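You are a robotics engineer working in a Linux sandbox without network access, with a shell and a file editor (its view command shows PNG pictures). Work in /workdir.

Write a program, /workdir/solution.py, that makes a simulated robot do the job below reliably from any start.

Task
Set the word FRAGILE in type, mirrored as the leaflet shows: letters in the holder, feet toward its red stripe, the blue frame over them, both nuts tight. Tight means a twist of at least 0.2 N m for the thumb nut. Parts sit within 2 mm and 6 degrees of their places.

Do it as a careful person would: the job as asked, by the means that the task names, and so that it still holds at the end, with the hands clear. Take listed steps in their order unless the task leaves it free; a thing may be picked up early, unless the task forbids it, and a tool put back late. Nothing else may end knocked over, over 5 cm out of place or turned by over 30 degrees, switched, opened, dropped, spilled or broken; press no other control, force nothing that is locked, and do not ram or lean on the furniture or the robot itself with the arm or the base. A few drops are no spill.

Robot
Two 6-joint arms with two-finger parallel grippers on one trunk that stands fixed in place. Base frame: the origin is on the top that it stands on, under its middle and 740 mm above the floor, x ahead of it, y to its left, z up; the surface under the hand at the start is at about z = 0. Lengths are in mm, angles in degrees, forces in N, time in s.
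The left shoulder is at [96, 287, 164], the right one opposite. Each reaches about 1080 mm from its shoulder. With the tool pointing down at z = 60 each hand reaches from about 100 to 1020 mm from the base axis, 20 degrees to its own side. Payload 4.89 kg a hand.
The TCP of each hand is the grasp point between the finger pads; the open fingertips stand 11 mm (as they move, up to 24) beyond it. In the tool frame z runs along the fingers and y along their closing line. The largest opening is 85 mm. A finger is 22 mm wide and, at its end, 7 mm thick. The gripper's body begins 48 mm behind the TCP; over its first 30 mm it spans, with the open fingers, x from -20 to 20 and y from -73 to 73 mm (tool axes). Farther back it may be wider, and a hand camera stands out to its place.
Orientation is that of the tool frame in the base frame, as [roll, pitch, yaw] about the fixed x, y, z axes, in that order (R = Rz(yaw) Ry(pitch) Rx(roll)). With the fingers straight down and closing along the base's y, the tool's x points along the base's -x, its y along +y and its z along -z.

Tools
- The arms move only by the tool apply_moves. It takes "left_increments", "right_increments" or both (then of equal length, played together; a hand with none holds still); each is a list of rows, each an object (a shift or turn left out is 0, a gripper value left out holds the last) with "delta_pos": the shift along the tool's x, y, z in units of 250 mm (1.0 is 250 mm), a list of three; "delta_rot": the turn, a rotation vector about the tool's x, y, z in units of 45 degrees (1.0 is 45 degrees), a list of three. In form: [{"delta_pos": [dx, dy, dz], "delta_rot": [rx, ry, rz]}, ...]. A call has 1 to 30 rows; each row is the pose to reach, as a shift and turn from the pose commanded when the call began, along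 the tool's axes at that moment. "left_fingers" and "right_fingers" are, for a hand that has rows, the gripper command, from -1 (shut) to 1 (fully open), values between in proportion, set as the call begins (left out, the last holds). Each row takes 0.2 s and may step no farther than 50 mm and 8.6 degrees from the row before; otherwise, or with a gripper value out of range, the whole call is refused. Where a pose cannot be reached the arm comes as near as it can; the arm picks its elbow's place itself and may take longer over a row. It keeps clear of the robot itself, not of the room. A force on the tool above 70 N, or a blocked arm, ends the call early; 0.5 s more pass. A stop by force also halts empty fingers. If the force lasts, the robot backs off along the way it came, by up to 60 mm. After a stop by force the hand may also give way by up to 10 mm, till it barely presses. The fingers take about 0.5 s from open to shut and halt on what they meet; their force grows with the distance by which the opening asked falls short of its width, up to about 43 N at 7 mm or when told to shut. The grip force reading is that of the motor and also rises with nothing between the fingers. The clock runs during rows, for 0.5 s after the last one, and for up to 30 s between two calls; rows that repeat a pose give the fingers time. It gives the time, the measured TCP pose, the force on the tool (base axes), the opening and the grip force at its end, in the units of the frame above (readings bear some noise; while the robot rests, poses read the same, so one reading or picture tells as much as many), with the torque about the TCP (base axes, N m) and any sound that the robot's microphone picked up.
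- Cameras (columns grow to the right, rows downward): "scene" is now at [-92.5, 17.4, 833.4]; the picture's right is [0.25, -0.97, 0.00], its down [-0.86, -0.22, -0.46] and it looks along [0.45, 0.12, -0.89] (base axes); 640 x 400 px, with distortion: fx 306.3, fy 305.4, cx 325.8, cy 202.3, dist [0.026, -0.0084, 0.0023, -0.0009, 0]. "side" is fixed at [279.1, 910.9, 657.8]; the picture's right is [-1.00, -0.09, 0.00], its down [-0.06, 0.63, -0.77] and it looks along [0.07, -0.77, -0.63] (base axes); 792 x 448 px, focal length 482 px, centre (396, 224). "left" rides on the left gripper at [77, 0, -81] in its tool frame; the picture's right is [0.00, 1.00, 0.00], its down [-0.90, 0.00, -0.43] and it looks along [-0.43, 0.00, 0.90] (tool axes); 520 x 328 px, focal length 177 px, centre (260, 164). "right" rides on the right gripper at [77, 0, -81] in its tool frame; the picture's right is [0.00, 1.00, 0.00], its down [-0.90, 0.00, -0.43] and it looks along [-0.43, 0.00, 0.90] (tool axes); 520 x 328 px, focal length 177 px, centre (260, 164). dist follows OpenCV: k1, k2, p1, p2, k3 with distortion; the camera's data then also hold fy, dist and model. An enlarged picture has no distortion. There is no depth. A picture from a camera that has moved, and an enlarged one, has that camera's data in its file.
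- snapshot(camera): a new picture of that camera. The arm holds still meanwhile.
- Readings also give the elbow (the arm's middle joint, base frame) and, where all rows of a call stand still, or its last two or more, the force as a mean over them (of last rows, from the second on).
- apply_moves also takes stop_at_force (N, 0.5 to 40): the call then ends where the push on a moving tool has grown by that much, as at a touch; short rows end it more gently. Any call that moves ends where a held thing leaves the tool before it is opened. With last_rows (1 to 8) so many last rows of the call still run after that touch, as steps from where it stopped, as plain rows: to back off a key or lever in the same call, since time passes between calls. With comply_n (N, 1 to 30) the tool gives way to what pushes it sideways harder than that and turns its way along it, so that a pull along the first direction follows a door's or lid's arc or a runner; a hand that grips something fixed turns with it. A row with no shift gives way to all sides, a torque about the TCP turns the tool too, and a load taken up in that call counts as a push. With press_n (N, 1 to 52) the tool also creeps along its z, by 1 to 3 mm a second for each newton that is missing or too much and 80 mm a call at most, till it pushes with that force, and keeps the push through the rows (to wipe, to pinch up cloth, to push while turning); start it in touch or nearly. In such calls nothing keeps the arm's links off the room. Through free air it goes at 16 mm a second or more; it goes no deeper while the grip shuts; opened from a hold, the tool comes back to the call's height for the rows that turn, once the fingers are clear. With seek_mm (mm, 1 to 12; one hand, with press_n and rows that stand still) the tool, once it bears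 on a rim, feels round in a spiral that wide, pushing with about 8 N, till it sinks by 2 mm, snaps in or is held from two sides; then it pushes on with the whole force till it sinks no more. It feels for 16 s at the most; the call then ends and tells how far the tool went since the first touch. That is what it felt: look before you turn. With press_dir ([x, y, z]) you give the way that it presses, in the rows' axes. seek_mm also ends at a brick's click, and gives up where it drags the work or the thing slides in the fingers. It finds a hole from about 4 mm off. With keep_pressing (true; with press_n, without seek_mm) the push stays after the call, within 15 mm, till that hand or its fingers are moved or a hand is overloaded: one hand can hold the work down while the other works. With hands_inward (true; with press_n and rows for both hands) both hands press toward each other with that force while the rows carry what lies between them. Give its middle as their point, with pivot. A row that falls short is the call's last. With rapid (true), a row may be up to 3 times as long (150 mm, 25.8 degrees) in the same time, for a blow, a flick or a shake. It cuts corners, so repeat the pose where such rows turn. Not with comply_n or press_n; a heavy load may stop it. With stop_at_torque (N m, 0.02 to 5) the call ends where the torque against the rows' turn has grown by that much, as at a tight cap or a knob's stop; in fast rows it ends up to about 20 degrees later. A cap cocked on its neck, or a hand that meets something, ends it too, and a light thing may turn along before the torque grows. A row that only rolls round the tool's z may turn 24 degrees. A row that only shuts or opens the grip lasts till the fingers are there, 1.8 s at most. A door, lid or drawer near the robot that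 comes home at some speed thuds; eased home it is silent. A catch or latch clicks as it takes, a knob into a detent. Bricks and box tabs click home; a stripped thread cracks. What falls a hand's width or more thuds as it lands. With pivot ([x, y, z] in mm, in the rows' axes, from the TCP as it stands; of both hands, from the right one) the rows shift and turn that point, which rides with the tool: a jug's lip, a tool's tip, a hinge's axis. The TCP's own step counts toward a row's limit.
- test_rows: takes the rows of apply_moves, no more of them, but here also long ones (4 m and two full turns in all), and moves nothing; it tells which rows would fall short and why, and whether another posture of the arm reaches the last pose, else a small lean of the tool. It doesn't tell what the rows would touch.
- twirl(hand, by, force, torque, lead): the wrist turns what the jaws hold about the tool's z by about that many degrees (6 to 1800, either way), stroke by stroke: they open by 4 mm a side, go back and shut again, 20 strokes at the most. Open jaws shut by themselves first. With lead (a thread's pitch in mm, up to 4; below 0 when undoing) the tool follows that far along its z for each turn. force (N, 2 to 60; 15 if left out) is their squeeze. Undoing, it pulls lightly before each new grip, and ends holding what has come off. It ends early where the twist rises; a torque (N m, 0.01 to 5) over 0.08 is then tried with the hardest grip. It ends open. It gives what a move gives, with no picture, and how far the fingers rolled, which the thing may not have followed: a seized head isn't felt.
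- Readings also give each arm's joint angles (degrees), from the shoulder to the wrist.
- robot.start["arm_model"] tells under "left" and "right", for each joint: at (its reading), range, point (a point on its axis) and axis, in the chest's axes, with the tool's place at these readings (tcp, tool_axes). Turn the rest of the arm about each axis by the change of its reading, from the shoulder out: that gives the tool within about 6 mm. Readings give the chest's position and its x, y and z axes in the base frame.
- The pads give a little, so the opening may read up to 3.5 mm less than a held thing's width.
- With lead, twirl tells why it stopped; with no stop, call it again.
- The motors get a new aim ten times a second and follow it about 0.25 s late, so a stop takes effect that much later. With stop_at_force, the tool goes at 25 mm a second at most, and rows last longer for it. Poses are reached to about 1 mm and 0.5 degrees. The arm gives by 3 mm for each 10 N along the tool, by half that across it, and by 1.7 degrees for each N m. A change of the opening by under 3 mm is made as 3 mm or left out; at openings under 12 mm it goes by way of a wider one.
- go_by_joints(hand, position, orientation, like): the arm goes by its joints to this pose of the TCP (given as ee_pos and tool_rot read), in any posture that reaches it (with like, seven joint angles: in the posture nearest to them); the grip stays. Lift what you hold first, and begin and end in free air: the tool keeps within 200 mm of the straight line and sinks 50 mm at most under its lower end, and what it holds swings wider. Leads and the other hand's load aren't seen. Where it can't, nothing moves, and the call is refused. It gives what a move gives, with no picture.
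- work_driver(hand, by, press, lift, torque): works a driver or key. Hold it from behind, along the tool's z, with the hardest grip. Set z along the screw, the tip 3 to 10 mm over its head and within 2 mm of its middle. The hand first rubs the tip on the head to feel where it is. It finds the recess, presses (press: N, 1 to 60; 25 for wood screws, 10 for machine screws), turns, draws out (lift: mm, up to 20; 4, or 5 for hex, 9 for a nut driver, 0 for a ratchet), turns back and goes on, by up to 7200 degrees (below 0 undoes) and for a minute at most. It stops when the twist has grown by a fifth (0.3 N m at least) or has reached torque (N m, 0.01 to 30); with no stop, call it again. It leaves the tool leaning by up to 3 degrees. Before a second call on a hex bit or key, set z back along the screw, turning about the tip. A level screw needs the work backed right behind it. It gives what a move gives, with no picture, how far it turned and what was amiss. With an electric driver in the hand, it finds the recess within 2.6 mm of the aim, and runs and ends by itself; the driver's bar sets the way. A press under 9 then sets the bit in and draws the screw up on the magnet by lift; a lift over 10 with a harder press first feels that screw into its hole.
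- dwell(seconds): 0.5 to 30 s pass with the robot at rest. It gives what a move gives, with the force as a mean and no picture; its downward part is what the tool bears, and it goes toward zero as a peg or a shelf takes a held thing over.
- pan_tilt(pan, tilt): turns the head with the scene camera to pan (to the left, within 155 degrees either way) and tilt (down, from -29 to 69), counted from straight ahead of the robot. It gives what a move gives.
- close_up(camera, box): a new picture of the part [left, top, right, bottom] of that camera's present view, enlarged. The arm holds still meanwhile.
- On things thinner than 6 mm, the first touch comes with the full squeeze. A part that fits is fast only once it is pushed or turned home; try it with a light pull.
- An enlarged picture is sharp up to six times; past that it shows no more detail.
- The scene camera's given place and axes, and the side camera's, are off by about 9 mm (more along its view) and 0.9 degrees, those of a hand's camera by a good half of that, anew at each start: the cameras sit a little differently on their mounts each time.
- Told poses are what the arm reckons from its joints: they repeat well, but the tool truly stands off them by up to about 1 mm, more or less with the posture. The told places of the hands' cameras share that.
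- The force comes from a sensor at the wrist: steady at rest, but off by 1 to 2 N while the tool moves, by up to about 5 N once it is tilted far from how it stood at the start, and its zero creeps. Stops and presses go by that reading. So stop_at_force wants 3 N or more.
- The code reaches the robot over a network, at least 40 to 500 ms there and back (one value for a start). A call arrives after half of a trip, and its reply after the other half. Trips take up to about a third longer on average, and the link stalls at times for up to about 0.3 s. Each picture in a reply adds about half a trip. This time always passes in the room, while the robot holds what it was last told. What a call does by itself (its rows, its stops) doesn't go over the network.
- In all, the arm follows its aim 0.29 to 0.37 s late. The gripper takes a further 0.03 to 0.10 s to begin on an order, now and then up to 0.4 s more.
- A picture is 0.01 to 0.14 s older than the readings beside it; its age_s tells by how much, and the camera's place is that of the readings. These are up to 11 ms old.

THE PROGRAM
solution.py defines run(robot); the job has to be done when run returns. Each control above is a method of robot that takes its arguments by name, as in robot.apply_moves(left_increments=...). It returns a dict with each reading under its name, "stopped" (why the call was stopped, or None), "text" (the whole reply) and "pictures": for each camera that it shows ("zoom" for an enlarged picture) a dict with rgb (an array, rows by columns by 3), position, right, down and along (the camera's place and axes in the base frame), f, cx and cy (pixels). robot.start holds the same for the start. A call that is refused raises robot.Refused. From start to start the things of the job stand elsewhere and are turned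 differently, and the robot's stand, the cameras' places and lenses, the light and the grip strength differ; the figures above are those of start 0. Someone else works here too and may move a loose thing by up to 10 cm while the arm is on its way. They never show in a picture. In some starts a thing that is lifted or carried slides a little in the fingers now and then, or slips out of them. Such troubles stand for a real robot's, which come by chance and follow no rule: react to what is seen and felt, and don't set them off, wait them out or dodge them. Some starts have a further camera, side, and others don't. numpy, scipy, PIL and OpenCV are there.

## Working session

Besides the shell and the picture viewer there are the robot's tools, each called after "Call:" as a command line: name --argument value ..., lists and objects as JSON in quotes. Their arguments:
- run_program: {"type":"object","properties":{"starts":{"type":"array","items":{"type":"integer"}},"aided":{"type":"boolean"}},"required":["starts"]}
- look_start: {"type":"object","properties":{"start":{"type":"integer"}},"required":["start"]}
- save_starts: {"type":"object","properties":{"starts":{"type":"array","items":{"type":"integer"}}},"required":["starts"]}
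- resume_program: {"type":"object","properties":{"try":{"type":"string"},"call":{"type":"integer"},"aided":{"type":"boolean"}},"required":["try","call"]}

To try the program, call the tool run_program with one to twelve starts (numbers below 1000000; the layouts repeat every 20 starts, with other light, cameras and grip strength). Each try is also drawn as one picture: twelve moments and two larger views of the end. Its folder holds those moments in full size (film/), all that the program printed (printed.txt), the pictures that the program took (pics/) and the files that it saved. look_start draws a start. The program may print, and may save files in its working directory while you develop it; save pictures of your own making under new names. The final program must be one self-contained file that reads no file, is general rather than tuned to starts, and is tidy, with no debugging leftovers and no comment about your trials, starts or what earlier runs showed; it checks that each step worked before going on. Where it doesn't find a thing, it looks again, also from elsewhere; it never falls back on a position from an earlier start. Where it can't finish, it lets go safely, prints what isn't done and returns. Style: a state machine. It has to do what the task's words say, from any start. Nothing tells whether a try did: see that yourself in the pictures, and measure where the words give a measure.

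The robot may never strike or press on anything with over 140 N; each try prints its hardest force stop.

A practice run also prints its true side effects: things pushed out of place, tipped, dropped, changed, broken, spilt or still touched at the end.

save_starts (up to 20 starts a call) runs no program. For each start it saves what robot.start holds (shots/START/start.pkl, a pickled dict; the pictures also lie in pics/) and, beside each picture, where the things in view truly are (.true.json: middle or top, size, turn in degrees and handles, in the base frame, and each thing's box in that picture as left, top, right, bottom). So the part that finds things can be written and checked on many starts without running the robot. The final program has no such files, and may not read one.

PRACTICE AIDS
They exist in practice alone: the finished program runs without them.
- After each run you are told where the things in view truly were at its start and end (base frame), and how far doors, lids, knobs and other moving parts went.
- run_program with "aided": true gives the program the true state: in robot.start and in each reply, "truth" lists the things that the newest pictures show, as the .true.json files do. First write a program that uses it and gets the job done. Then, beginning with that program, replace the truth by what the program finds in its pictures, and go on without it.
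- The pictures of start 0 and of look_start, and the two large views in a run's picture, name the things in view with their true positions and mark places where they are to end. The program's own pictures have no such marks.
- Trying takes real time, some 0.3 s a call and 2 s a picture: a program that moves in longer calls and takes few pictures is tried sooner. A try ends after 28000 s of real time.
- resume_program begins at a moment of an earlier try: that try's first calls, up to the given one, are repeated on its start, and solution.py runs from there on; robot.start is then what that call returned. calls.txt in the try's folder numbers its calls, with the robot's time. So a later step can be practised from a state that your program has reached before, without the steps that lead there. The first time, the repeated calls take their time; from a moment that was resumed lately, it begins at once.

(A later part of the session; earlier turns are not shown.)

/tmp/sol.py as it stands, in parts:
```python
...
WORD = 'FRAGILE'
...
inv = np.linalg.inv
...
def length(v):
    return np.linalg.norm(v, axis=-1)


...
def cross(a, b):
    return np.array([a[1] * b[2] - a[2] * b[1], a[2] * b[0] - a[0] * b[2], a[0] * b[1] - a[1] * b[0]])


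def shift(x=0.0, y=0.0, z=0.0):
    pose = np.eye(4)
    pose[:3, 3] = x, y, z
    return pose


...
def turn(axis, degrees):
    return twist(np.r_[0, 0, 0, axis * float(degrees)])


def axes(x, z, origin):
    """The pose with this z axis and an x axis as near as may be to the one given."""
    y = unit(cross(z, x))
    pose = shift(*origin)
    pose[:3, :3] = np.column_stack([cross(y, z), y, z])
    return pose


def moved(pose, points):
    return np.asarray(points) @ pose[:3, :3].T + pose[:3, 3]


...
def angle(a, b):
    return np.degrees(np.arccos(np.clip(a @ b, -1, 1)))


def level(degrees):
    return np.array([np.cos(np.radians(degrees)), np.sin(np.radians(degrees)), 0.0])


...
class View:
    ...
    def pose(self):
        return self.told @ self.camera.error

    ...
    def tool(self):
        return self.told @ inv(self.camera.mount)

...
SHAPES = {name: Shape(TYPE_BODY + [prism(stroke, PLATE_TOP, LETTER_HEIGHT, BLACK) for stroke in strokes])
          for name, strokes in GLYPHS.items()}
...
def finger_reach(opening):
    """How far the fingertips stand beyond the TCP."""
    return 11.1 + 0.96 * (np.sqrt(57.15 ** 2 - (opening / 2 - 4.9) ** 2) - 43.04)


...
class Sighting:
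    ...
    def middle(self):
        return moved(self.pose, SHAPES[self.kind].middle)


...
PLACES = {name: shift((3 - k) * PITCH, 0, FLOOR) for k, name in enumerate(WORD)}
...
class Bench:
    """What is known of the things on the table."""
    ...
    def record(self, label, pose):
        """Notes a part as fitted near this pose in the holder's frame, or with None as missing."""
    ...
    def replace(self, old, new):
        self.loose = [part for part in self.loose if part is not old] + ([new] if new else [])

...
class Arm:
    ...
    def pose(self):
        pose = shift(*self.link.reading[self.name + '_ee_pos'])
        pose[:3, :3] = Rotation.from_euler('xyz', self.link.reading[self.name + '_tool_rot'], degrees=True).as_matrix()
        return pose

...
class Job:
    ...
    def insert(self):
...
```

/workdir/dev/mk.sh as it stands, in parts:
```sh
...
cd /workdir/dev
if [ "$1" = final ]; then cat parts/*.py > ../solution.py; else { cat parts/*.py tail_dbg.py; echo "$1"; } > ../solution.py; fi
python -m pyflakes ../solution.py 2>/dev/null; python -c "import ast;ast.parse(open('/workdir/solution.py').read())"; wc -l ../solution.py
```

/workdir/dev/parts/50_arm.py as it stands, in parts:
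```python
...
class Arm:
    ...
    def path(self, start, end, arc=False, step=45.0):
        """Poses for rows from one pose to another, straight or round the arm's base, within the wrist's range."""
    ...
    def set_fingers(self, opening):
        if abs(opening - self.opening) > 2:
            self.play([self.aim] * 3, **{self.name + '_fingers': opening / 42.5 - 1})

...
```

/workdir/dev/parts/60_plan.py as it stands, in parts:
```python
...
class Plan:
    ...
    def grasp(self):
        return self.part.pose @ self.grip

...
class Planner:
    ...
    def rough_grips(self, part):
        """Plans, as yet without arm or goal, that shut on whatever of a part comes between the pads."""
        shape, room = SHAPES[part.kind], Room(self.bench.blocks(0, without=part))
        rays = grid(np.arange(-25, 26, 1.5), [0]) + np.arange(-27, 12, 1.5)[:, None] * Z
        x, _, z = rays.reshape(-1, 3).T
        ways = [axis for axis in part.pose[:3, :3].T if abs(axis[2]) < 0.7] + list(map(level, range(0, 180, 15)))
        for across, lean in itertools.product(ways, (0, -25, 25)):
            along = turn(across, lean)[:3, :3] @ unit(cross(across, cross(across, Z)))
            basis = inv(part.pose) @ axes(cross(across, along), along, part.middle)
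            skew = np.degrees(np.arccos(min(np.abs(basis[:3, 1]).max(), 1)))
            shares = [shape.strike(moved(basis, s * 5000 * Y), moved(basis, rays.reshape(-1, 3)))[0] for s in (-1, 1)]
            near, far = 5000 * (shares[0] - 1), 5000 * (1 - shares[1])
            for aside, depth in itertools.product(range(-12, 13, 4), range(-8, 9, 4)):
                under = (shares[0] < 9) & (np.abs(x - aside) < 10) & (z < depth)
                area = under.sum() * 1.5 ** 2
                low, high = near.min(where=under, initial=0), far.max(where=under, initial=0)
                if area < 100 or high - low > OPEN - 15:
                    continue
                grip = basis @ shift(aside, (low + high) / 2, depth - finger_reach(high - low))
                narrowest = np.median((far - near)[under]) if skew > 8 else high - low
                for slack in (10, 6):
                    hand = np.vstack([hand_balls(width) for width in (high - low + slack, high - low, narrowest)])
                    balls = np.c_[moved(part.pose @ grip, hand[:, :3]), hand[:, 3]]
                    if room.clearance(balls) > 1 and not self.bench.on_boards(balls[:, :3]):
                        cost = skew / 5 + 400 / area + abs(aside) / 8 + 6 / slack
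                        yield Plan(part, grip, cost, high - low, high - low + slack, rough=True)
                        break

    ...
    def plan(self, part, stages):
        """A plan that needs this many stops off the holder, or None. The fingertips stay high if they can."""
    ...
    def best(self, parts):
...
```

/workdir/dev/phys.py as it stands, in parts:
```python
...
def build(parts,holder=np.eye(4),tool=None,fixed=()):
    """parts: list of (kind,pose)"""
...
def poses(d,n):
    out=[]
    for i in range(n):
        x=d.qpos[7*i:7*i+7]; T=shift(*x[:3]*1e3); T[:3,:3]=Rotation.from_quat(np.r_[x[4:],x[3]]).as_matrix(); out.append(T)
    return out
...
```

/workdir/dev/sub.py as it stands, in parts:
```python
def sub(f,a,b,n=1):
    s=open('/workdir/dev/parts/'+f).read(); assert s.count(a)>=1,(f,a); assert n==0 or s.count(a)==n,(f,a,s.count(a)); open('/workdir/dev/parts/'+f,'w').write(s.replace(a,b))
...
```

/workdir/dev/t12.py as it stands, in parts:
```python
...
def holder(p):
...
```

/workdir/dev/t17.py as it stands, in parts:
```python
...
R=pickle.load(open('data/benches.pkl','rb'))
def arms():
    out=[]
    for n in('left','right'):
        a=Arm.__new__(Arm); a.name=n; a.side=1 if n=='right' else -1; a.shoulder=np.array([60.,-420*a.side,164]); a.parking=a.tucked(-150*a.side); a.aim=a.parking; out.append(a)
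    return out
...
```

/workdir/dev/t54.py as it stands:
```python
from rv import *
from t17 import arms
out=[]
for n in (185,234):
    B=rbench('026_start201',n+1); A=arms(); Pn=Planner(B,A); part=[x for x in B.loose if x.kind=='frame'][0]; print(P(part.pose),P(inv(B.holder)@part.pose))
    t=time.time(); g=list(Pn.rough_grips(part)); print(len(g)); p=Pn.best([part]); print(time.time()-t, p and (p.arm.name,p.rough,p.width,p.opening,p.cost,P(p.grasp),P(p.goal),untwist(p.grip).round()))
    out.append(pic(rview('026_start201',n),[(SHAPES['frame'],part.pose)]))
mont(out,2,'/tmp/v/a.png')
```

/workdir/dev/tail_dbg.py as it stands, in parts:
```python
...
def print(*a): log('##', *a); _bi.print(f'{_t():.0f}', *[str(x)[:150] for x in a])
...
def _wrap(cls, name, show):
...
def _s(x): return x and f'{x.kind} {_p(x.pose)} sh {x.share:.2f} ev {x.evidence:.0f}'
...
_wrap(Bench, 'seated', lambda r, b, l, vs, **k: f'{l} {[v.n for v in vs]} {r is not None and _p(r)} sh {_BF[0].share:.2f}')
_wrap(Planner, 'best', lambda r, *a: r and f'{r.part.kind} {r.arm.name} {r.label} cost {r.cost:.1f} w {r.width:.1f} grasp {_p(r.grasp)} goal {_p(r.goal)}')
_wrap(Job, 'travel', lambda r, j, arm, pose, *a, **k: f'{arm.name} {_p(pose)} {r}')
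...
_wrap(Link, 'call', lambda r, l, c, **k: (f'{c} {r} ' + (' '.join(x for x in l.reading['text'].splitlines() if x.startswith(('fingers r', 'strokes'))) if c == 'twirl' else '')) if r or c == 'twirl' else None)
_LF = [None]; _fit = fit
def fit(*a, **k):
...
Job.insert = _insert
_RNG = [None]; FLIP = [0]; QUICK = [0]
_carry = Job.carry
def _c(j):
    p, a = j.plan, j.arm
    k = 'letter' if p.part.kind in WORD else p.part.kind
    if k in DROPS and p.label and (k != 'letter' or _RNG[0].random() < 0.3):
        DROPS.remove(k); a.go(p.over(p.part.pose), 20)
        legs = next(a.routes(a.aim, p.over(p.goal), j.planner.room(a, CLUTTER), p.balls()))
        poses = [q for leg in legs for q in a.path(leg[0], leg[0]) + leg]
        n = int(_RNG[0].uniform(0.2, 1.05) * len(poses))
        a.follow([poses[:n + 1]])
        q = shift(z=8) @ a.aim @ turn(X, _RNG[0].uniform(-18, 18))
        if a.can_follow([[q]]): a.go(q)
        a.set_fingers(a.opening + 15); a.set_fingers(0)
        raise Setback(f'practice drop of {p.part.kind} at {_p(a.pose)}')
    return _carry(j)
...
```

View /tmp/v/a.png

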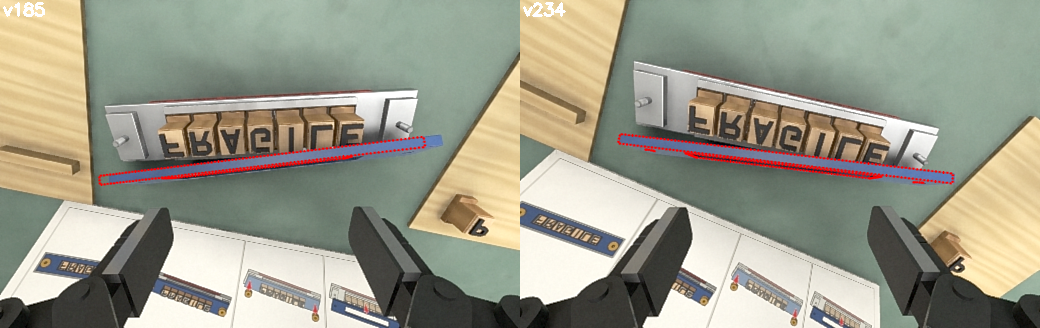

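```bash
cd /workdir/dev; export OMP_NUM_THREADS=1; cat > /tmp/e7.py <<'EOF'
from sub import *
sub('60_plan.py', '''        for across, lean in itertools.product(ways, (0, -25, 25)):
''', '''        centres = part.middle + np.outer((0, -55, 55, -100, 100) if part.kind == 'frame' else 0, part.pose[:3, 0])
        for centre, across, lean in itertools.product(centres, ways, (0, -25, 25)):
''')
sub('60_plan.py', "axes(cross(across, along), along, part.middle)", "axes(cross(across, along), along, centre)")
sub('60_plan.py', "cost = skew / 5 + 400 / area + abs(aside) / 8 + 6 / slack", "cost = skew / 5 + 400 / area + abs(aside) / 8 + length(centre - part.middle) / 50 + 6 / slack")
EOF
PYTHONPATH=. python /tmp/e7.py; python t54.py
cat > t55.py <<'EOF'
# frames dropped near the holder: plan and grip
from phys import *
from t17 import arms, R
from multiprocessing import Pool
import collections
FIX=[(k,PLACES[k]) for k in WORD]; S=SHAPES['frame']
def dropf(seed):
    r=np.random.default_rng(seed); way=level(r.uniform(0,360)); dist=r.choice([r.uniform(0,6),r.uniform(0,70)],p=[.2,.8])
    T=shift(*(dist*way[:2]),r.uniform(64,74))@turn(Z,r.normal(0,.4*dist+.5))@turn(X,r.normal(0,8))@turn(Y,r.normal(0,3))
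    m,d=build([('frame',T)],fixed=FIX); d.qvel[:3]=-way*min(.22,dist/150)*r.uniform(.5,1); d.qvel[3:6]=r.normal(0,1,3)*(2,.3,.2); mujoco.mj_step(m,d,3000)
    return poses(d,1)[0]
def attempt(T,B,plan,seed):
    r=np.random.default_rng(seed); tool=shift(*r.normal(0,.7,3))@inv(B.holder)@plan.grasp@turn(Z,r.normal(0,.6)); m,d=build([('frame',T)],tool=tool,fixed=FIX); k=7
    def go(offset,w,t):
        a=d.ctrl.copy()
        for s in np.linspace(0,1,int(t/0.01)):
            d.ctrl[:3]=a[:3]+s*(np.array(offset)/1e3-a[:3]); d.ctrl[3:]=a[3:]+s*(w/2e3-a[3:]); mujoco.mj_step(m,d,20)
    reach=lambda w: np.array([0,0,finger_reach(w)])
    d.qpos[k:k+3]=d.ctrl[:3]=(reach(plan.opening)-[0,0,40])/1e3; d.qpos[k+3:]=d.ctrl[3:]=plan.opening/2e3
    go(reach(plan.opening),plan.opening,.6); go(reach(plan.opening),plan.opening,.2)
    if length(d.qpos[k:k+3]*1e3-reach(plan.opening))>2.5: return 'met'
    go(reach(plan.width),plan.width,.15); go(reach(plan.width),0,.7); up=reach(plan.width)+tool[2,:3]*60; go(up,0,.7); go(up,0,.6)
    return 'ok' if moved(poses(d,1)[0],S.corners)[:,2].min()>moved(T,S.corners)[:,2].min()+40 else 'sags' if poses(d,1)[0][2,3]>T[2,3]+15 else 'lost'
def one(i):
    T=dropf(i); t=angle(T[:3,2],Z); t=min(t,180-t)
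    if T[2,2]<0: T=T@shift(z=8)@turn(X,180)
    w=('table' if T[2,3]<3 else 'seated' if abs(T[2,3]-23)<2 and t<3 else 'holder', '<10' if t<10 else '<30' if t<30 else '<55' if t<55 else 'steep')
    if w[0]=='seated': return i,w,'-'
    B=Bench()
    for k,p in FIX: B.record(k,p)
    r=R[list(R)[i%len(R)]]; B.holder,B.leaflet,B.risers,B.bare=r['holder'],r['leaflet'],r['risers'],r['bare']; B.boards=np.zeros((1,3)); part=Sighting('frame',B.holder@T,1,1); B.loose=[part]
    p=Planner(B,arms()).best([part])
    return i,w,('none' if not p else ('rough ' if p.rough else f'w{p.width:.0f} ')+attempt(T,B,p,i))
if __name__=='__main__':
    res=Pool(2).map(one,range(120),2); c=collections.defaultdict(collections.Counter)
    for r in res: c[r[1]][r[2]]+=1
    for w in sorted(c): print(w,dict(c[w]))
EOF
time python t55.py
```

```text
[416.4, 22.4, 26.9, 113.1, 61.3] [8.3, 25.1, 26.9, -174.4, 61.3]
369
28.815016984939575 ('left', True, np.float32(8.000135), np.float32(14.000135), np.float64(6.731516232031417), [444.2, -74.0, 53.1, 111.7, 151.3], [276.7, 18.7, 26.9, 113.1, 61.3], array([-98.,  33.,   4.,  90.,  -2.,  -2.]))
[413.5, 29.9, 30.4, 113.9, 58.2] [0.3, 24.6, 30.4, -173.6, 58.2]
567
24.741482496261597 ('left', True, np.float32(8.000135), np.float32(18.000135), np.float64(6.25256282539069), [368.1, 119.1, 54.1, 111.2, 148.2], [276.8, 18.8, 30.4, 113.9, 58.2], array([101.,  17.,   4.,  90.,  -4.,  -4.]))
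('holder', '<10') {'w48 ok': 22}
('holder', '<30') {'w48 ok': 11, 'w10 ok': 4, 'w51 ok': 5}
('holder', '<55') {'w51 ok': 9, 'w48 ok': 18, 'w10 ok': 4, 'rough ok': 2, 'rough lost': 1}
('holder', 'steep') {'w10 ok': 9, 'w48 ok': 2, 'rough ok': 2, 'w51 ok': 2}
('table', '<10') {'w10 ok': 24, 'w48 ok': 5}
real	1m21.070s
user	2m34.687s
sys	0m0.223s
```

```bash
cd /workdir/dev; export OMP_NUM_THREADS=1; cat > /tmp/e8.py <<'EOF'
from sub import *
sub('50_arm.py', "opening / 42.5 - 1})", "float(opening) / 42.5 - 1})")
s=open('tail_dbg.py').read()
s=s.replace("_RNG[0].random() < 0.3):","_RNG[0].random() < ODDS[0]):").replace("_RNG[0].uniform(0.2, 1.05) * len(poses))","_RNG[0].uniform(LATE[0], 1.05) * len(poses))")
s=s.replace("q = shift(z=8) @ a.aim @ turn(X, _RNG[0].uniform(-18, 18))","q = shift(*_RNG[0].normal(0, 9, 2), 8) @ a.aim @ turn(X, _RNG[0].uniform(-18, 18)) @ turn(Y, _RNG[0].uniform(-15, 15))")
s=s.replace("_RNG = [None]; FLIP","ODDS = [0.3]; LATE = [0.2]; _RNG = [None]; FLIP")
s=s.replace("_LF = [None]; _fit = fit","""_wrap(Bench, 'stray_metal', lambda r, b, vs: f'{[v.n for v in vs]} {moved(inv(b.holder), r).round().tolist()}')
_wrap(None, 'find_tumbled', lambda r, *a: f'{_s(r)} mid {r.middle.round(1)}')
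_LF = [None]; _fit = fit""")
s=s.replace("cost {r.cost:.1f} w {r.width:.1f}","cost {r.cost:.1f} {'ROUGH ' * r.rough}w {r.width:.1f}/{r.opening:.0f}")
open('tail_dbg.py','w').write(s)
EOF
PYTHONPATH=. python /tmp/e8.py; awk 'length>120' parts/*.py; rm -rf /tmp/parts_v6; cp -r parts /tmp/parts_v6; ./mk.sh "DROPS[:]=['letter']*3; ODDS[0]=0.5; LATE[0]=0.85; STOP_AT,STOP_FITTED='inspect',7; MOST_SETBACKS=8"; cd /tmp && python -c "
import sys; sys.path.insert(0,'/workdir'); import solution"; rm -rf /workdir/__pycache__ /tmp/log.txt
```

```text
2250 ../solution.py
```

Call:
run_program --starts '[221,223,225,227,230,233,236,238]' --aided true

```text
start 221: the program ran to its end; ended at 1153 s after 819 calls; force stops 0; side effects: none; picture: runs/027_start221/film.png
truly, at the start (base frame, mm): type holder middle [389.0, 22.0, 20.0], turned -72.0 degrees; letter g type middle [272.0, 30.0, 18.0], turned -31.0 degrees; letter e type middle [434.0, 427.0, 22.0], turned 19.0 degrees; letter i type middle [373.0, 371.0, 24.0], turned -30.0 degrees; letter r type middle [360.0, 298.0, 24.0], turned 142.0 degrees; letter f type middle [289.0, 462.0, 18.0], turned -83.0 degrees; letter l type middle [531.0, 332.0, 18.0], turned 34.0 degrees; letter a type middle [347.0, 196.0, 10.0], turned 111.0 degrees; clamp frame middle [378.0, -185.0, 22.0], turned 0.0 degrees; thumb nut middle [338.0, -270.0, 13.0], turned 90.0 degrees; thumb nut middle [412.0, -248.0, 13.0], turned -61.0 degrees; type leaflet middle [623.0, 40.0, 133.0], turned -90.0 degrees; letter p type middle [426.0, 263.0, 24.0], turned -87.0 degrees; type board middle [365.0, 320.0, 3.0], turned -89.0 degrees; letter t type middle [304.0, 377.0, 24.0], turned -92.0 degrees; clamp board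 middle [378.0, -225.0, 9.0], turned -90.0 degrees
truly, at the end (base frame, mm): type holder middle [389.0, 22.0, 20.0], turned -72.0 degrees; letter g type middle [389.0, 21.0, 32.0], turned -72.0 degrees; letter e type middle [367.0, 91.0, 32.0], turned -73.0 degrees; letter i type middle [382.0, 45.0, 32.0], turned -72.0 degrees; letter r type middle [404.0, -24.0, 32.0], turned -72.0 degrees; letter f type middle [411.0, -47.0, 32.0], turned -73.0 degrees; letter l type middle [375.0, 68.0, 32.0], turned -72.0 degrees; letter a type middle [396.0, -1.0, 32.0], turned -72.0 degrees; clamp frame middle [378.0, -185.0, 22.0], turned 0.0 degrees; thumb nut middle [338.0, -270.0, 13.0], turned 90.0 degrees; thumb nut middle [412.0, -248.0, 13.0], turned -61.0 degrees; type leaflet middle [623.0, 40.0, 133.0], turned -90.0 degrees; letter p type middle [426.0, 263.0, 24.0], turned -87.0 degrees; clamp board middle [378.0, -225.0, 9.0], turned -90.0 degrees; type board middle [365.0, 320.0, 3.0], turned -89.0 degrees; letter t type middle [304.0, 377.0, 24.0], turned -92.0 degrees
78 CARRY: practice drop of G at [379.5, 20.6, 113.7, -69.7, 162.6]
265 CARRY: practice drop of I at [383.8, 38.9, 113.9, -74.0, 167.7]
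364 CARRY: practice drop of L at [373.1, 73.4, 114.7, 105.1, 162.7]
964 APPROACH: the letter isn't where it was seen

start 223: the program ran to its end; ended at 837 s after 599 calls; force stops 0; side effects: none; picture: runs/027_start223/film.png
truly, at the start (base frame, mm): type holder middle [243.0, -5.0, 20.0], turned 5.0 degrees; letter g type middle [362.0, 77.0, 18.0], turned 21.0 degrees; letter e type middle [387.0, 263.0, 22.0], turned -135.0 degrees; letter i type middle [268.0, 313.0, 24.0], turned -17.0 degrees; letter r type middle [236.0, 256.0, 24.0], turned 142.0 degrees; letter f type middle [161.0, 99.0, 18.0], turned -42.0 degrees; letter l type middle [493.0, 286.0, 18.0], turned 75.0 degrees; letter a type middle [136.0, 162.0, 18.0], turned -38.0 degrees; clamp frame middle [275.0, -235.0, 22.0], turned -1.0 degrees; thumb nut middle [277.0, -294.0, 13.0], turned -120.0 degrees; thumb nut middle [292.0, -345.0, 13.0], turned 131.0 degrees; type leaflet middle [523.0, -13.0, 133.0], turned -91.0 degrees; letter p type middle [338.0, 207.0, 24.0], turned -88.0 degrees; clamp board middle [274.0, -275.0, 9.0], turned -91.0 degrees; type board middle [278.0, 265.0, 3.0], turned -90.0 degrees; letter t type middle [218.0, 323.0, 24.0], turned -93.0 degrees
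truly, at the end (base frame, mm): type holder middle [243.0, -5.0, 20.0], turned 5.0 degrees; letter g type middle [243.0, -5.0, 32.0], turned 5.0 degrees; letter e type middle [172.0, -11.0, 32.0], turned 5.0 degrees; letter i type middle [220.0, -7.0, 32.0], turned 5.0 degrees; letter r type middle [291.0, 0.0, 32.0], turned 5.0 degrees; letter f type middle [315.0, 2.0, 32.0], turned 5.0 degrees; letter l type middle [196.0, -9.0, 32.0], turned 6.0 degrees; letter a type middle [268.0, -2.0, 32.0], turned 5.0 degrees; clamp frame middle [275.0, -235.0, 22.0], turned -1.0 degrees; thumb nut middle [277.0, -294.0, 13.0], turned -120.0 degrees; thumb nut middle [292.0, -345.0, 13.0], turned 131.0 degrees; letter p type middle [338.0, 207.0, 24.0], turned -88.0 degrees; type leaflet middle [523.0, -13.0, 133.0], turned -91.0 degrees; clamp board middle [274.0, -275.0, 9.0], turned -91.0 degrees; type board middle [278.0, 265.0, 3.0], turned -90.0 degrees; letter t type middle [218.0, 323.0, 24.0], turned -93.0 degrees
124 INSPECT: the L isn't where it was seen
201 CARRY: practice drop of L at [193.6, -15.8, 113.5, -174.7, 177.0]
351 CARRY: the left arm stopped: stopped in row 4 (left hand): the held thing left the tool; the commanded pose is now the measured one
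431 CARRY: practice drop of L at [179.1, 16.8, 114.5, 6.7, 166.6]

start 225: the program ran to its end; ended at 1183 s after 704 calls; force stops 0; side effects: none; picture: runs/027_start225/film.png
truly, at the start (base frame, mm): type holder middle [343.0, 58.0, 20.0], turned -84.0 degrees; letter g type middle [443.0, 168.0, 18.0], turned -75.0 degrees; letter e type middle [219.0, 11.0, 18.0], turned -50.0 degrees; letter i type middle [328.0, 373.0, 24.0], turned -85.0 degrees; letter r type middle [289.0, 307.0, 24.0], turned -42.0 degrees; letter f type middle [233.0, 85.0, 18.0], turned 109.0 degrees; letter l type middle [478.0, 366.0, 18.0], turned 89.0 degrees; letter a type middle [180.0, 324.0, 18.0], turned 1.0 degrees; clamp frame middle [328.0, -185.0, 22.0], turned 0.0 degrees; thumb nut middle [286.0, -317.0, 9.0], turned 22.0 degrees; thumb nut middle [378.0, -243.0, 13.0], turned 157.0 degrees; type leaflet middle [573.0, 40.0, 133.0], turned -90.0 degrees; letter p type middle [388.0, 257.0, 24.0], turned -88.0 degrees; type board middle [328.0, 315.0, 3.0], turned -90.0 degrees; clamp board middle [328.0, -225.0, 9.0], turned -90.0 degrees; letter t type middle [268.0, 373.0, 24.0], turned -93.0 degrees
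truly, at the end (base frame, mm): type holder middle [343.0, 58.0, 20.0], turned -84.0 degrees; letter g type middle [343.0, 58.0, 32.0], turned -84.0 degrees; letter e type middle [335.0, 129.0, 32.0], turned -84.0 degrees; letter i type middle [340.0, 82.0, 32.0], turned -84.0 degrees; letter r type middle [348.0, 10.0, 32.0], turned -84.0 degrees; letter f type middle [350.0, -14.0, 32.0], turned -84.0 degrees; letter l type middle [338.0, 106.0, 32.0], turned -84.0 degrees; letter a type middle [346.0, 34.0, 32.0], turned -84.0 degrees; clamp frame middle [328.0, -185.0, 22.0], turned 0.0 degrees; thumb nut middle [286.0, -317.0, 9.0], turned 22.0 degrees; thumb nut middle [378.0, -243.0, 13.0], turned 157.0 degrees; type leaflet middle [573.0, 40.0, 133.0], turned -90.0 degrees; letter p type middle [388.0, 257.0, 24.0], turned -88.0 degrees; type board middle [328.0, 315.0, 3.0], turned -90.0 degrees; clamp board middle [328.0, -225.0, 9.0], turned -90.0 degrees; letter t type middle [268.0, 373.0, 24.0], turned -93.0 degrees
118 CARRY: the left arm stopped: stopped in row 4 (left hand): the held thing left the tool; the commanded pose is now the measured one
207 CARRY: practice drop of F at [333.9, -8.0, 114.4, -105.2, 169.5]
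296 CARRY: the left arm stopped: stopped in row 4 (left hand): the held thing left the tool; the commanded pose is now the measured one
393 CARRY: practice drop of L at [341.1, 109.6, 113.9, 97.5, 167.2]
984 CARRY: the right arm stopped: stopped in row 6 (right hand): the held thing left the tool; the commanded pose is now the measured one

start 227: the program ran to its end; ended at 742 s after 526 calls; force stops 0; side effects: none; picture: runs/027_start227/film.png
truly, at the start (base frame, mm): type holder middle [336.0, -67.0, 20.0], turned 108.0 degrees; letter g type middle [73.0, 133.0, 18.0], turned -134.0 degrees; letter e type middle [347.0, 375.0, 18.0], turned -150.0 degrees; letter i type middle [328.0, 273.0, 24.0], turned -85.0 degrees; letter r type middle [328.0, 215.0, 24.0], turned -92.0 degrees; letter f type middle [48.0, 202.0, 18.0], turned 96.0 degrees; letter l type middle [287.0, 402.0, 18.0], turned 14.0 degrees; letter a type middle [250.0, 224.0, 24.0], turned 92.0 degrees; clamp frame middle [328.0, -285.0, 22.0], turned 0.0 degrees; thumb nut middle [304.0, -399.0, 13.0], turned -87.0 degrees; thumb nut middle [357.0, -424.0, 7.0], turned 39.0 degrees; type leaflet middle [573.0, -60.0, 133.0], turned -90.0 degrees; letter p type middle [388.0, 157.0, 24.0], turned -88.0 degrees; type board middle [328.0, 215.0, 3.0], turned -90.0 degrees; letter t type middle [268.0, 273.0, 24.0], turned -93.0 degrees; clamp board middle [328.0, -325.0, 9.0], turned -90.0 degrees
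truly, at the end (base frame, mm): type holder middle [336.0, -67.0, 20.0], turned 108.0 degrees; letter g type middle [335.0, -67.0, 32.0], turned 108.0 degrees; letter e type middle [358.0, -136.0, 32.0], turned 108.0 degrees; letter i type middle [343.0, -90.0, 32.0], turned -72.0 degrees; letter r type middle [320.0, -22.0, 32.0], turned 108.0 degrees; letter f type middle [313.0, 2.0, 32.0], turned 108.0 degrees; letter l type middle [350.0, -112.0, 32.0], turned 109.0 degrees; letter a type middle [329.0, -44.0, 32.0], turned 108.0 degrees; clamp frame middle [328.0, -285.0, 22.0], turned 0.0 degrees; thumb nut middle [304.0, -399.0, 13.0], turned -87.0 degrees; thumb nut middle [357.0, -424.0, 7.0], turned 39.0 degrees; type leaflet middle [573.0, -60.0, 133.0], turned -90.0 degrees; letter p type middle [388.0, 157.0, 24.0], turned -88.0 degrees; clamp board middle [328.0, -325.0, 9.0], turned -90.0 degrees; type board middle [328.0, 215.0, 3.0], turned -90.0 degrees; letter t type middle [268.0, 273.0, 24.0], turned -93.0 degrees
133 CRASH  File "solution.py", line 2198, in _c
    legs = next(a.routes(a.aim, p.over(p.goal), j.planner.room(a, CLUTTER), p.balls()))
StopIteration

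133 CARRY: 
222 CARRY: practice drop of R at [315.1, -28.3, 114.9, 110.9, 162.1]
299 CARRY: practice drop of E at [359.0, -114.4, 114.1, 117.9, 163.4]

start 230: the program ran to its end; ended at 1423 s after 798 calls; force stops 0; side effects: none; picture: runs/027_start230/film.png
truly, at the start (base frame, mm): type holder middle [351.0, 51.0, 20.0], turned 5.0 degrees; letter g type middle [496.0, 437.0, 21.0], turned -103.0 degrees; letter e type middle [203.0, 171.0, 18.0], turned -156.0 degrees; letter i type middle [413.0, 419.0, 24.0], turned -76.0 degrees; letter r type middle [378.0, 365.0, 24.0], turned -92.0 degrees; letter f type middle [223.0, 463.0, 18.0], turned 97.0 degrees; letter l type middle [254.0, 450.0, 16.0], turned -7.0 degrees; letter a type middle [476.0, 492.0, 18.0], turned -89.0 degrees; clamp frame middle [386.0, -130.0, 22.0], turned 0.0 degrees; thumb nut middle [425.0, -261.0, 10.0], turned -52.0 degrees; thumb nut middle [376.0, -231.0, 13.0], turned -18.0 degrees; type leaflet middle [631.0, 96.0, 133.0], turned -90.0 degrees; mailer leaflet middle [619.0, 925.0, 133.0], turned -90.0 degrees; clamp board middle [386.0, -170.0, 9.0], turned -90.0 degrees
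truly, at the end (base frame, mm): type holder middle [351.0, 51.0, 20.0], turned 5.0 degrees; letter g type middle [351.0, 51.0, 32.0], turned 5.0 degrees; letter e type middle [279.0, 45.0, 32.0], turned 5.0 degrees; letter i type middle [327.0, 49.0, 32.0], turned -175.0 degrees; letter r type middle [398.0, 56.0, 32.0], turned 5.0 degrees; letter f type middle [422.0, 58.0, 32.0], turned 6.0 degrees; letter l type middle [303.0, 47.0, 32.0], turned 6.0 degrees; letter a type middle [375.0, 53.0, 32.0], turned 5.0 degrees; clamp frame middle [386.0, -130.0, 22.0], turned 0.0 degrees; thumb nut middle [425.0, -261.0, 10.0], turned -52.0 degrees; thumb nut middle [376.0, -231.0, 13.0], turned -18.0 degrees; clamp board middle [386.0, -170.0, 9.0], turned -90.0 degrees; type leaflet middle [631.0, 96.0, 133.0], turned -90.0 degrees; letter p type middle [439.0, 310.0, 24.0], turned -88.0 degrees; type board middle [379.0, 369.0, 3.0], turned -90.0 degrees; letter t type middle [319.0, 426.0, 24.0], turned -93.0 degrees
139 CARRY: practice drop of R at [404.4, 79.2, 114.9, -174.7, 165.6]
383 CARRY: practice drop of G at [336.5, 88.3, 114.9, 178.3, 163.8]
1057 CARRY: practice drop of L at [318.3, 44.4, 114.7, 6.2, 170.9]

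start 233: the program ran to its end; ended at 1168 s after 693 calls; force stops 0; side effects: none; picture: runs/027_start233/film.png
truly, at the start (base frame, mm): type holder middle [260.0, 73.0, 20.0], turned -74.0 degrees; letter g type middle [380.0, 170.0, 18.0], turned -156.0 degrees; letter e type middle [405.0, 337.0, 18.0], turned 13.0 degrees; letter i type middle [320.0, 416.0, 24.0], turned 17.0 degrees; letter r type middle [257.0, 336.0, 24.0], turned -6.0 degrees; letter f type middle [139.0, 296.0, 18.0], turned 146.0 degrees; letter l type middle [110.0, 232.0, 18.0], turned -38.0 degrees; letter a type middle [443.0, 486.0, 18.0], turned -171.0 degrees; clamp frame middle [278.0, -135.0, 22.0], turned 0.0 degrees; thumb nut middle [321.0, -189.0, 13.0], turned -177.0 degrees; thumb nut middle [279.0, -273.0, 7.0], turned 20.0 degrees; type leaflet middle [523.0, 90.0, 133.0], turned -90.0 degrees; letter p type middle [338.0, 307.0, 24.0], turned -88.0 degrees; type board middle [278.0, 365.0, 3.0], turned -90.0 degrees
truly, at the end (base frame, mm): type holder middle [260.0, 73.0, 20.0], turned -74.0 degrees; letter g type middle [260.0, 74.0, 32.0], turned -75.0 degrees; letter e type middle [240.0, 142.0, 32.0], turned -74.0 degrees; letter i type middle [253.0, 97.0, 32.0], turned -74.0 degrees; letter r type middle [273.0, 27.0, 32.0], turned -74.0 degrees; letter f type middle [280.0, 5.0, 32.0], turned -74.0 degrees; letter l type middle [247.0, 120.0, 32.0], turned -74.0 degrees; letter a type middle [267.0, 50.0, 32.0], turned -74.0 degrees; clamp frame middle [278.0, -135.0, 22.0], turned 0.0 degrees; thumb nut middle [321.0, -189.0, 13.0], turned -177.0 degrees; thumb nut middle [279.0, -273.0, 7.0], turned 20.0 degrees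; type leaflet middle [523.0, 90.0, 133.0], turned -90.0 degrees; letter p type middle [338.0, 307.0, 24.0], turned -88.0 degrees; clamp board middle [278.0, -175.0, 9.0], turned -90.0 degrees; type board middle [278.0, 365.0, 3.0], turned -90.0 degrees; letter t type middle [218.0, 423.0, 24.0], turned -93.0 degrees
96 CARRY: practice drop of L at [246.5, 122.8, 114.2, -74.0, 173.4]
296 CARRY: practice drop of R at [284.1, 21.0, 113.3, -75.8, 162.0]
390 CARRY: practice drop of E at [256.0, 137.1, 113.2, -72.9, 166.3]
684 PICK: the fingers missed the I

start 236: the program ran to its end; ended at 842 s after 595 calls; force stops 0; side effects: none; picture: runs/027_start236/film.png
truly, at the start (base frame, mm): type holder middle [280.0, -64.0, 20.0], turned 19.0 degrees; letter g type middle [509.0, 185.0, 18.0], turned 53.0 degrees; letter e type middle [449.0, 222.0, 18.0], turned -9.0 degrees; letter i type middle [358.0, 264.0, 24.0], turned -118.0 degrees; letter r type middle [328.0, 215.0, 24.0], turned -92.0 degrees; letter f type middle [316.0, 59.0, 18.0], turned 8.0 degrees; letter l type middle [188.0, 47.0, 18.0], turned -102.0 degrees; letter a type middle [316.0, 114.0, 23.0], turned -155.0 degrees; clamp frame middle [328.0, -285.0, 22.0], turned 0.0 degrees; thumb nut middle [289.0, -417.0, 9.0], turned -57.0 degrees; thumb nut middle [368.0, -370.0, 13.0], turned 90.0 degrees; clamp board middle [328.0, -325.0, 9.0], turned -90.0 degrees; letter p type middle [388.0, 157.0, 24.0], turned -88.0 degrees; type leaflet middle [573.0, -60.0, 133.0], turned -90.0 degrees; type board middle [328.0, 215.0, 3.0], turned -90.0 degrees; letter t type middle [268.0, 273.0, 24.0], turned -93.0 degrees
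truly, at the end (base frame, mm): type holder middle [280.0, -64.0, 20.0], turned 19.0 degrees; letter g type middle [281.0, -65.0, 32.0], turned 19.0 degrees; letter e type middle [212.0, -88.0, 32.0], turned 19.0 degrees; letter i type middle [258.0, -73.0, 32.0], turned 19.0 degrees; letter r type middle [326.0, -48.0, 32.0], turned 19.0 degrees; letter f type middle [348.0, -41.0, 32.0], turned 19.0 degrees; letter l type middle [235.0, -80.0, 32.0], turned 19.0 degrees; letter a type middle [303.0, -56.0, 32.0], turned 20.0 degrees; clamp frame middle [328.0, -285.0, 22.0], turned 0.0 degrees; thumb nut middle [289.0, -417.0, 9.0], turned -57.0 degrees; thumb nut middle [368.0, -370.0, 13.0], turned 90.0 degrees; letter p type middle [388.0, 157.0, 24.0], turned -88.0 degrees; clamp board middle [328.0, -325.0, 9.0], turned -90.0 degrees; type leaflet middle [573.0, -60.0, 133.0], turned -90.0 degrees; type board middle [328.0, 215.0, 3.0], turned -90.0 degrees; letter t type middle [268.0, 273.0, 24.0], turned -93.0 degrees
134 CARRY: practice drop of E at [228.7, -40.2, 113.9, -164.5, 175.8]
458 CARRY: practice drop of E at [209.6, -87.7, 113.9, -158.1, 162.8]
537 CARRY: practice drop of I at [266.5, -61.3, 114.2, -160.9, 162.8]

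start 238: the program ran to its end; ended at 851 s after 576 calls; force stops 0; side effects: none; picture: runs/027_start238/film.png
truly, at the start (base frame, mm): type holder middle [384.0, -53.0, 20.0], turned -89.0 degrees; letter g type middle [445.0, 376.0, 18.0], turned 133.0 degrees; letter e type middle [244.0, -29.0, 18.0], turned -177.0 degrees; letter i type middle [366.0, 267.0, 24.0], turned -83.0 degrees; letter r type middle [369.0, 209.0, 24.0], turned -90.0 degrees; letter f type middle [136.0, 145.0, 18.0], turned -45.0 degrees; letter l type middle [547.0, 352.0, 18.0], turned -178.0 degrees; letter a type middle [240.0, 94.0, 18.0], turned 66.0 degrees; clamp frame middle [349.0, -279.0, 22.0], turned 0.0 degrees; thumb nut middle [349.0, -421.0, 7.0], turned 111.0 degrees; thumb nut middle [392.0, -343.0, 13.0], turned -31.0 degrees; type leaflet middle [596.0, -56.0, 133.0], turned -90.0 degrees; letter p type middle [431.0, 153.0, 24.0], turned -86.0 degrees; clamp board middle [349.0, -319.0, 9.0], turned -90.0 degrees; type board middle [369.0, 209.0, 3.0], turned -88.0 degrees; letter t type middle [306.0, 264.0, 24.0], turned -91.0 degrees
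truly, at the end (base frame, mm): type holder middle [384.0, -53.0, 20.0], turned -89.0 degrees; letter g type middle [385.0, -53.0, 32.0], turned -89.0 degrees; letter e type middle [383.0, 19.0, 32.0], turned -88.0 degrees; letter i type middle [384.0, -29.0, 32.0], turned -88.0 degrees; letter r type middle [385.0, -101.0, 32.0], turned -89.0 degrees; letter f type middle [386.0, -125.0, 32.0], turned -89.0 degrees; letter l type middle [383.0, -5.0, 32.0], turned -89.0 degrees; letter a type middle [385.0, -77.0, 32.0], turned -89.0 degrees; clamp frame middle [349.0, -279.0, 22.0], turned 0.0 degrees; thumb nut middle [349.0, -421.0, 7.0], turned 111.0 degrees; thumb nut middle [392.0, -343.0, 13.0], turned -31.0 degrees; type leaflet middle [596.0, -56.0, 133.0], turned -90.0 degrees; letter p type middle [431.0, 153.0, 24.0], turned -86.0 degrees; type board middle [369.0, 209.0, 3.0], turned -88.0 degrees; clamp board middle [349.0, -319.0, 9.0], turned -90.0 degrees; letter t type middle [306.0, 264.0, 24.0], turned -91.0 degrees
80 CARRY: the right arm stopped: stopped in row 3 (right hand): the held thing left the tool; the commanded pose is now the measured one
202 INSPECT: the E isn't where it was seen
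536 CARRY: practice drop of F at [405.1, -114.7, 113.5, -90.2, 163.2]
```

```bash
cd /workdir; ls; ls dev | head -80; wc -l dev/parts/*.py; cat dev/mk.sh
```

```text
dev
pics
runs
shots
solution.py
start0
base.py
data
ds.py
g1.py
g2.py
g3.py
geo.py
ins.py
kin.py
lay.py
lg.sh
mk.sh
mont.py
ortho.py
parts
phys.py
refit.py
rv.py
sub.py
synth.py
t1.py
t10.py
t11.py
t12.py
t13.py
t14.py
t15.py
t16.py
t17.py
t18.py
t19.py
t2.py
t20.py
t21.py
t22.py
t23.py
t24.py
t25.py
t26.py
t27.py
t28.py
t29.py
t3.py
t30.py
t31.py
t32.py
t33.py
t34.py
t35.py
t36.py
t37.py
t38.py
t39.py
t4.py
t40.py
t41.py
t42.py
t43.py
t44.py
t45.py
t46.py
t47.py
t48.py
t49.py
t5.py
t50.py
t51.py
t52.py
t53.py
t54.py
t55.py
t6.py
t7.py
t8.py
t9.py
tail_dbg.py
truth.py
x1.py
x1run.py
    24 dev/parts/00_head.py
    71 dev/parts/10_poses.py
    96 dev/parts/20_camera.py
   162 dev/parts/30_shapes.py
   151 dev/parts/32_match.py
   240 dev/parts/33_recognise.py
    86 dev/parts/34_overview.py
   261 dev/parts/40_bench.py
   259 dev/parts/50_arm.py
   260 dev/parts/60_plan.py
   508 dev/parts/70_job.py
  2118 total
#!/bin/bash
# mk.sh [extra python lines]: builds solution.py with the debug tail;  mk.sh final: clean file
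cd /workdir/dev
if [ "$1" = final ]; then cat parts/*.py > ../solution.py; else { cat parts/*.py tail_dbg.py; echo "$1"; } > ../solution.py; fi
python -m pyflakes ../solution.py 2>/dev/null; python -c "import ast;ast.parse(open('/workdir/solution.py').read())"; wc -l ../solution.py
```

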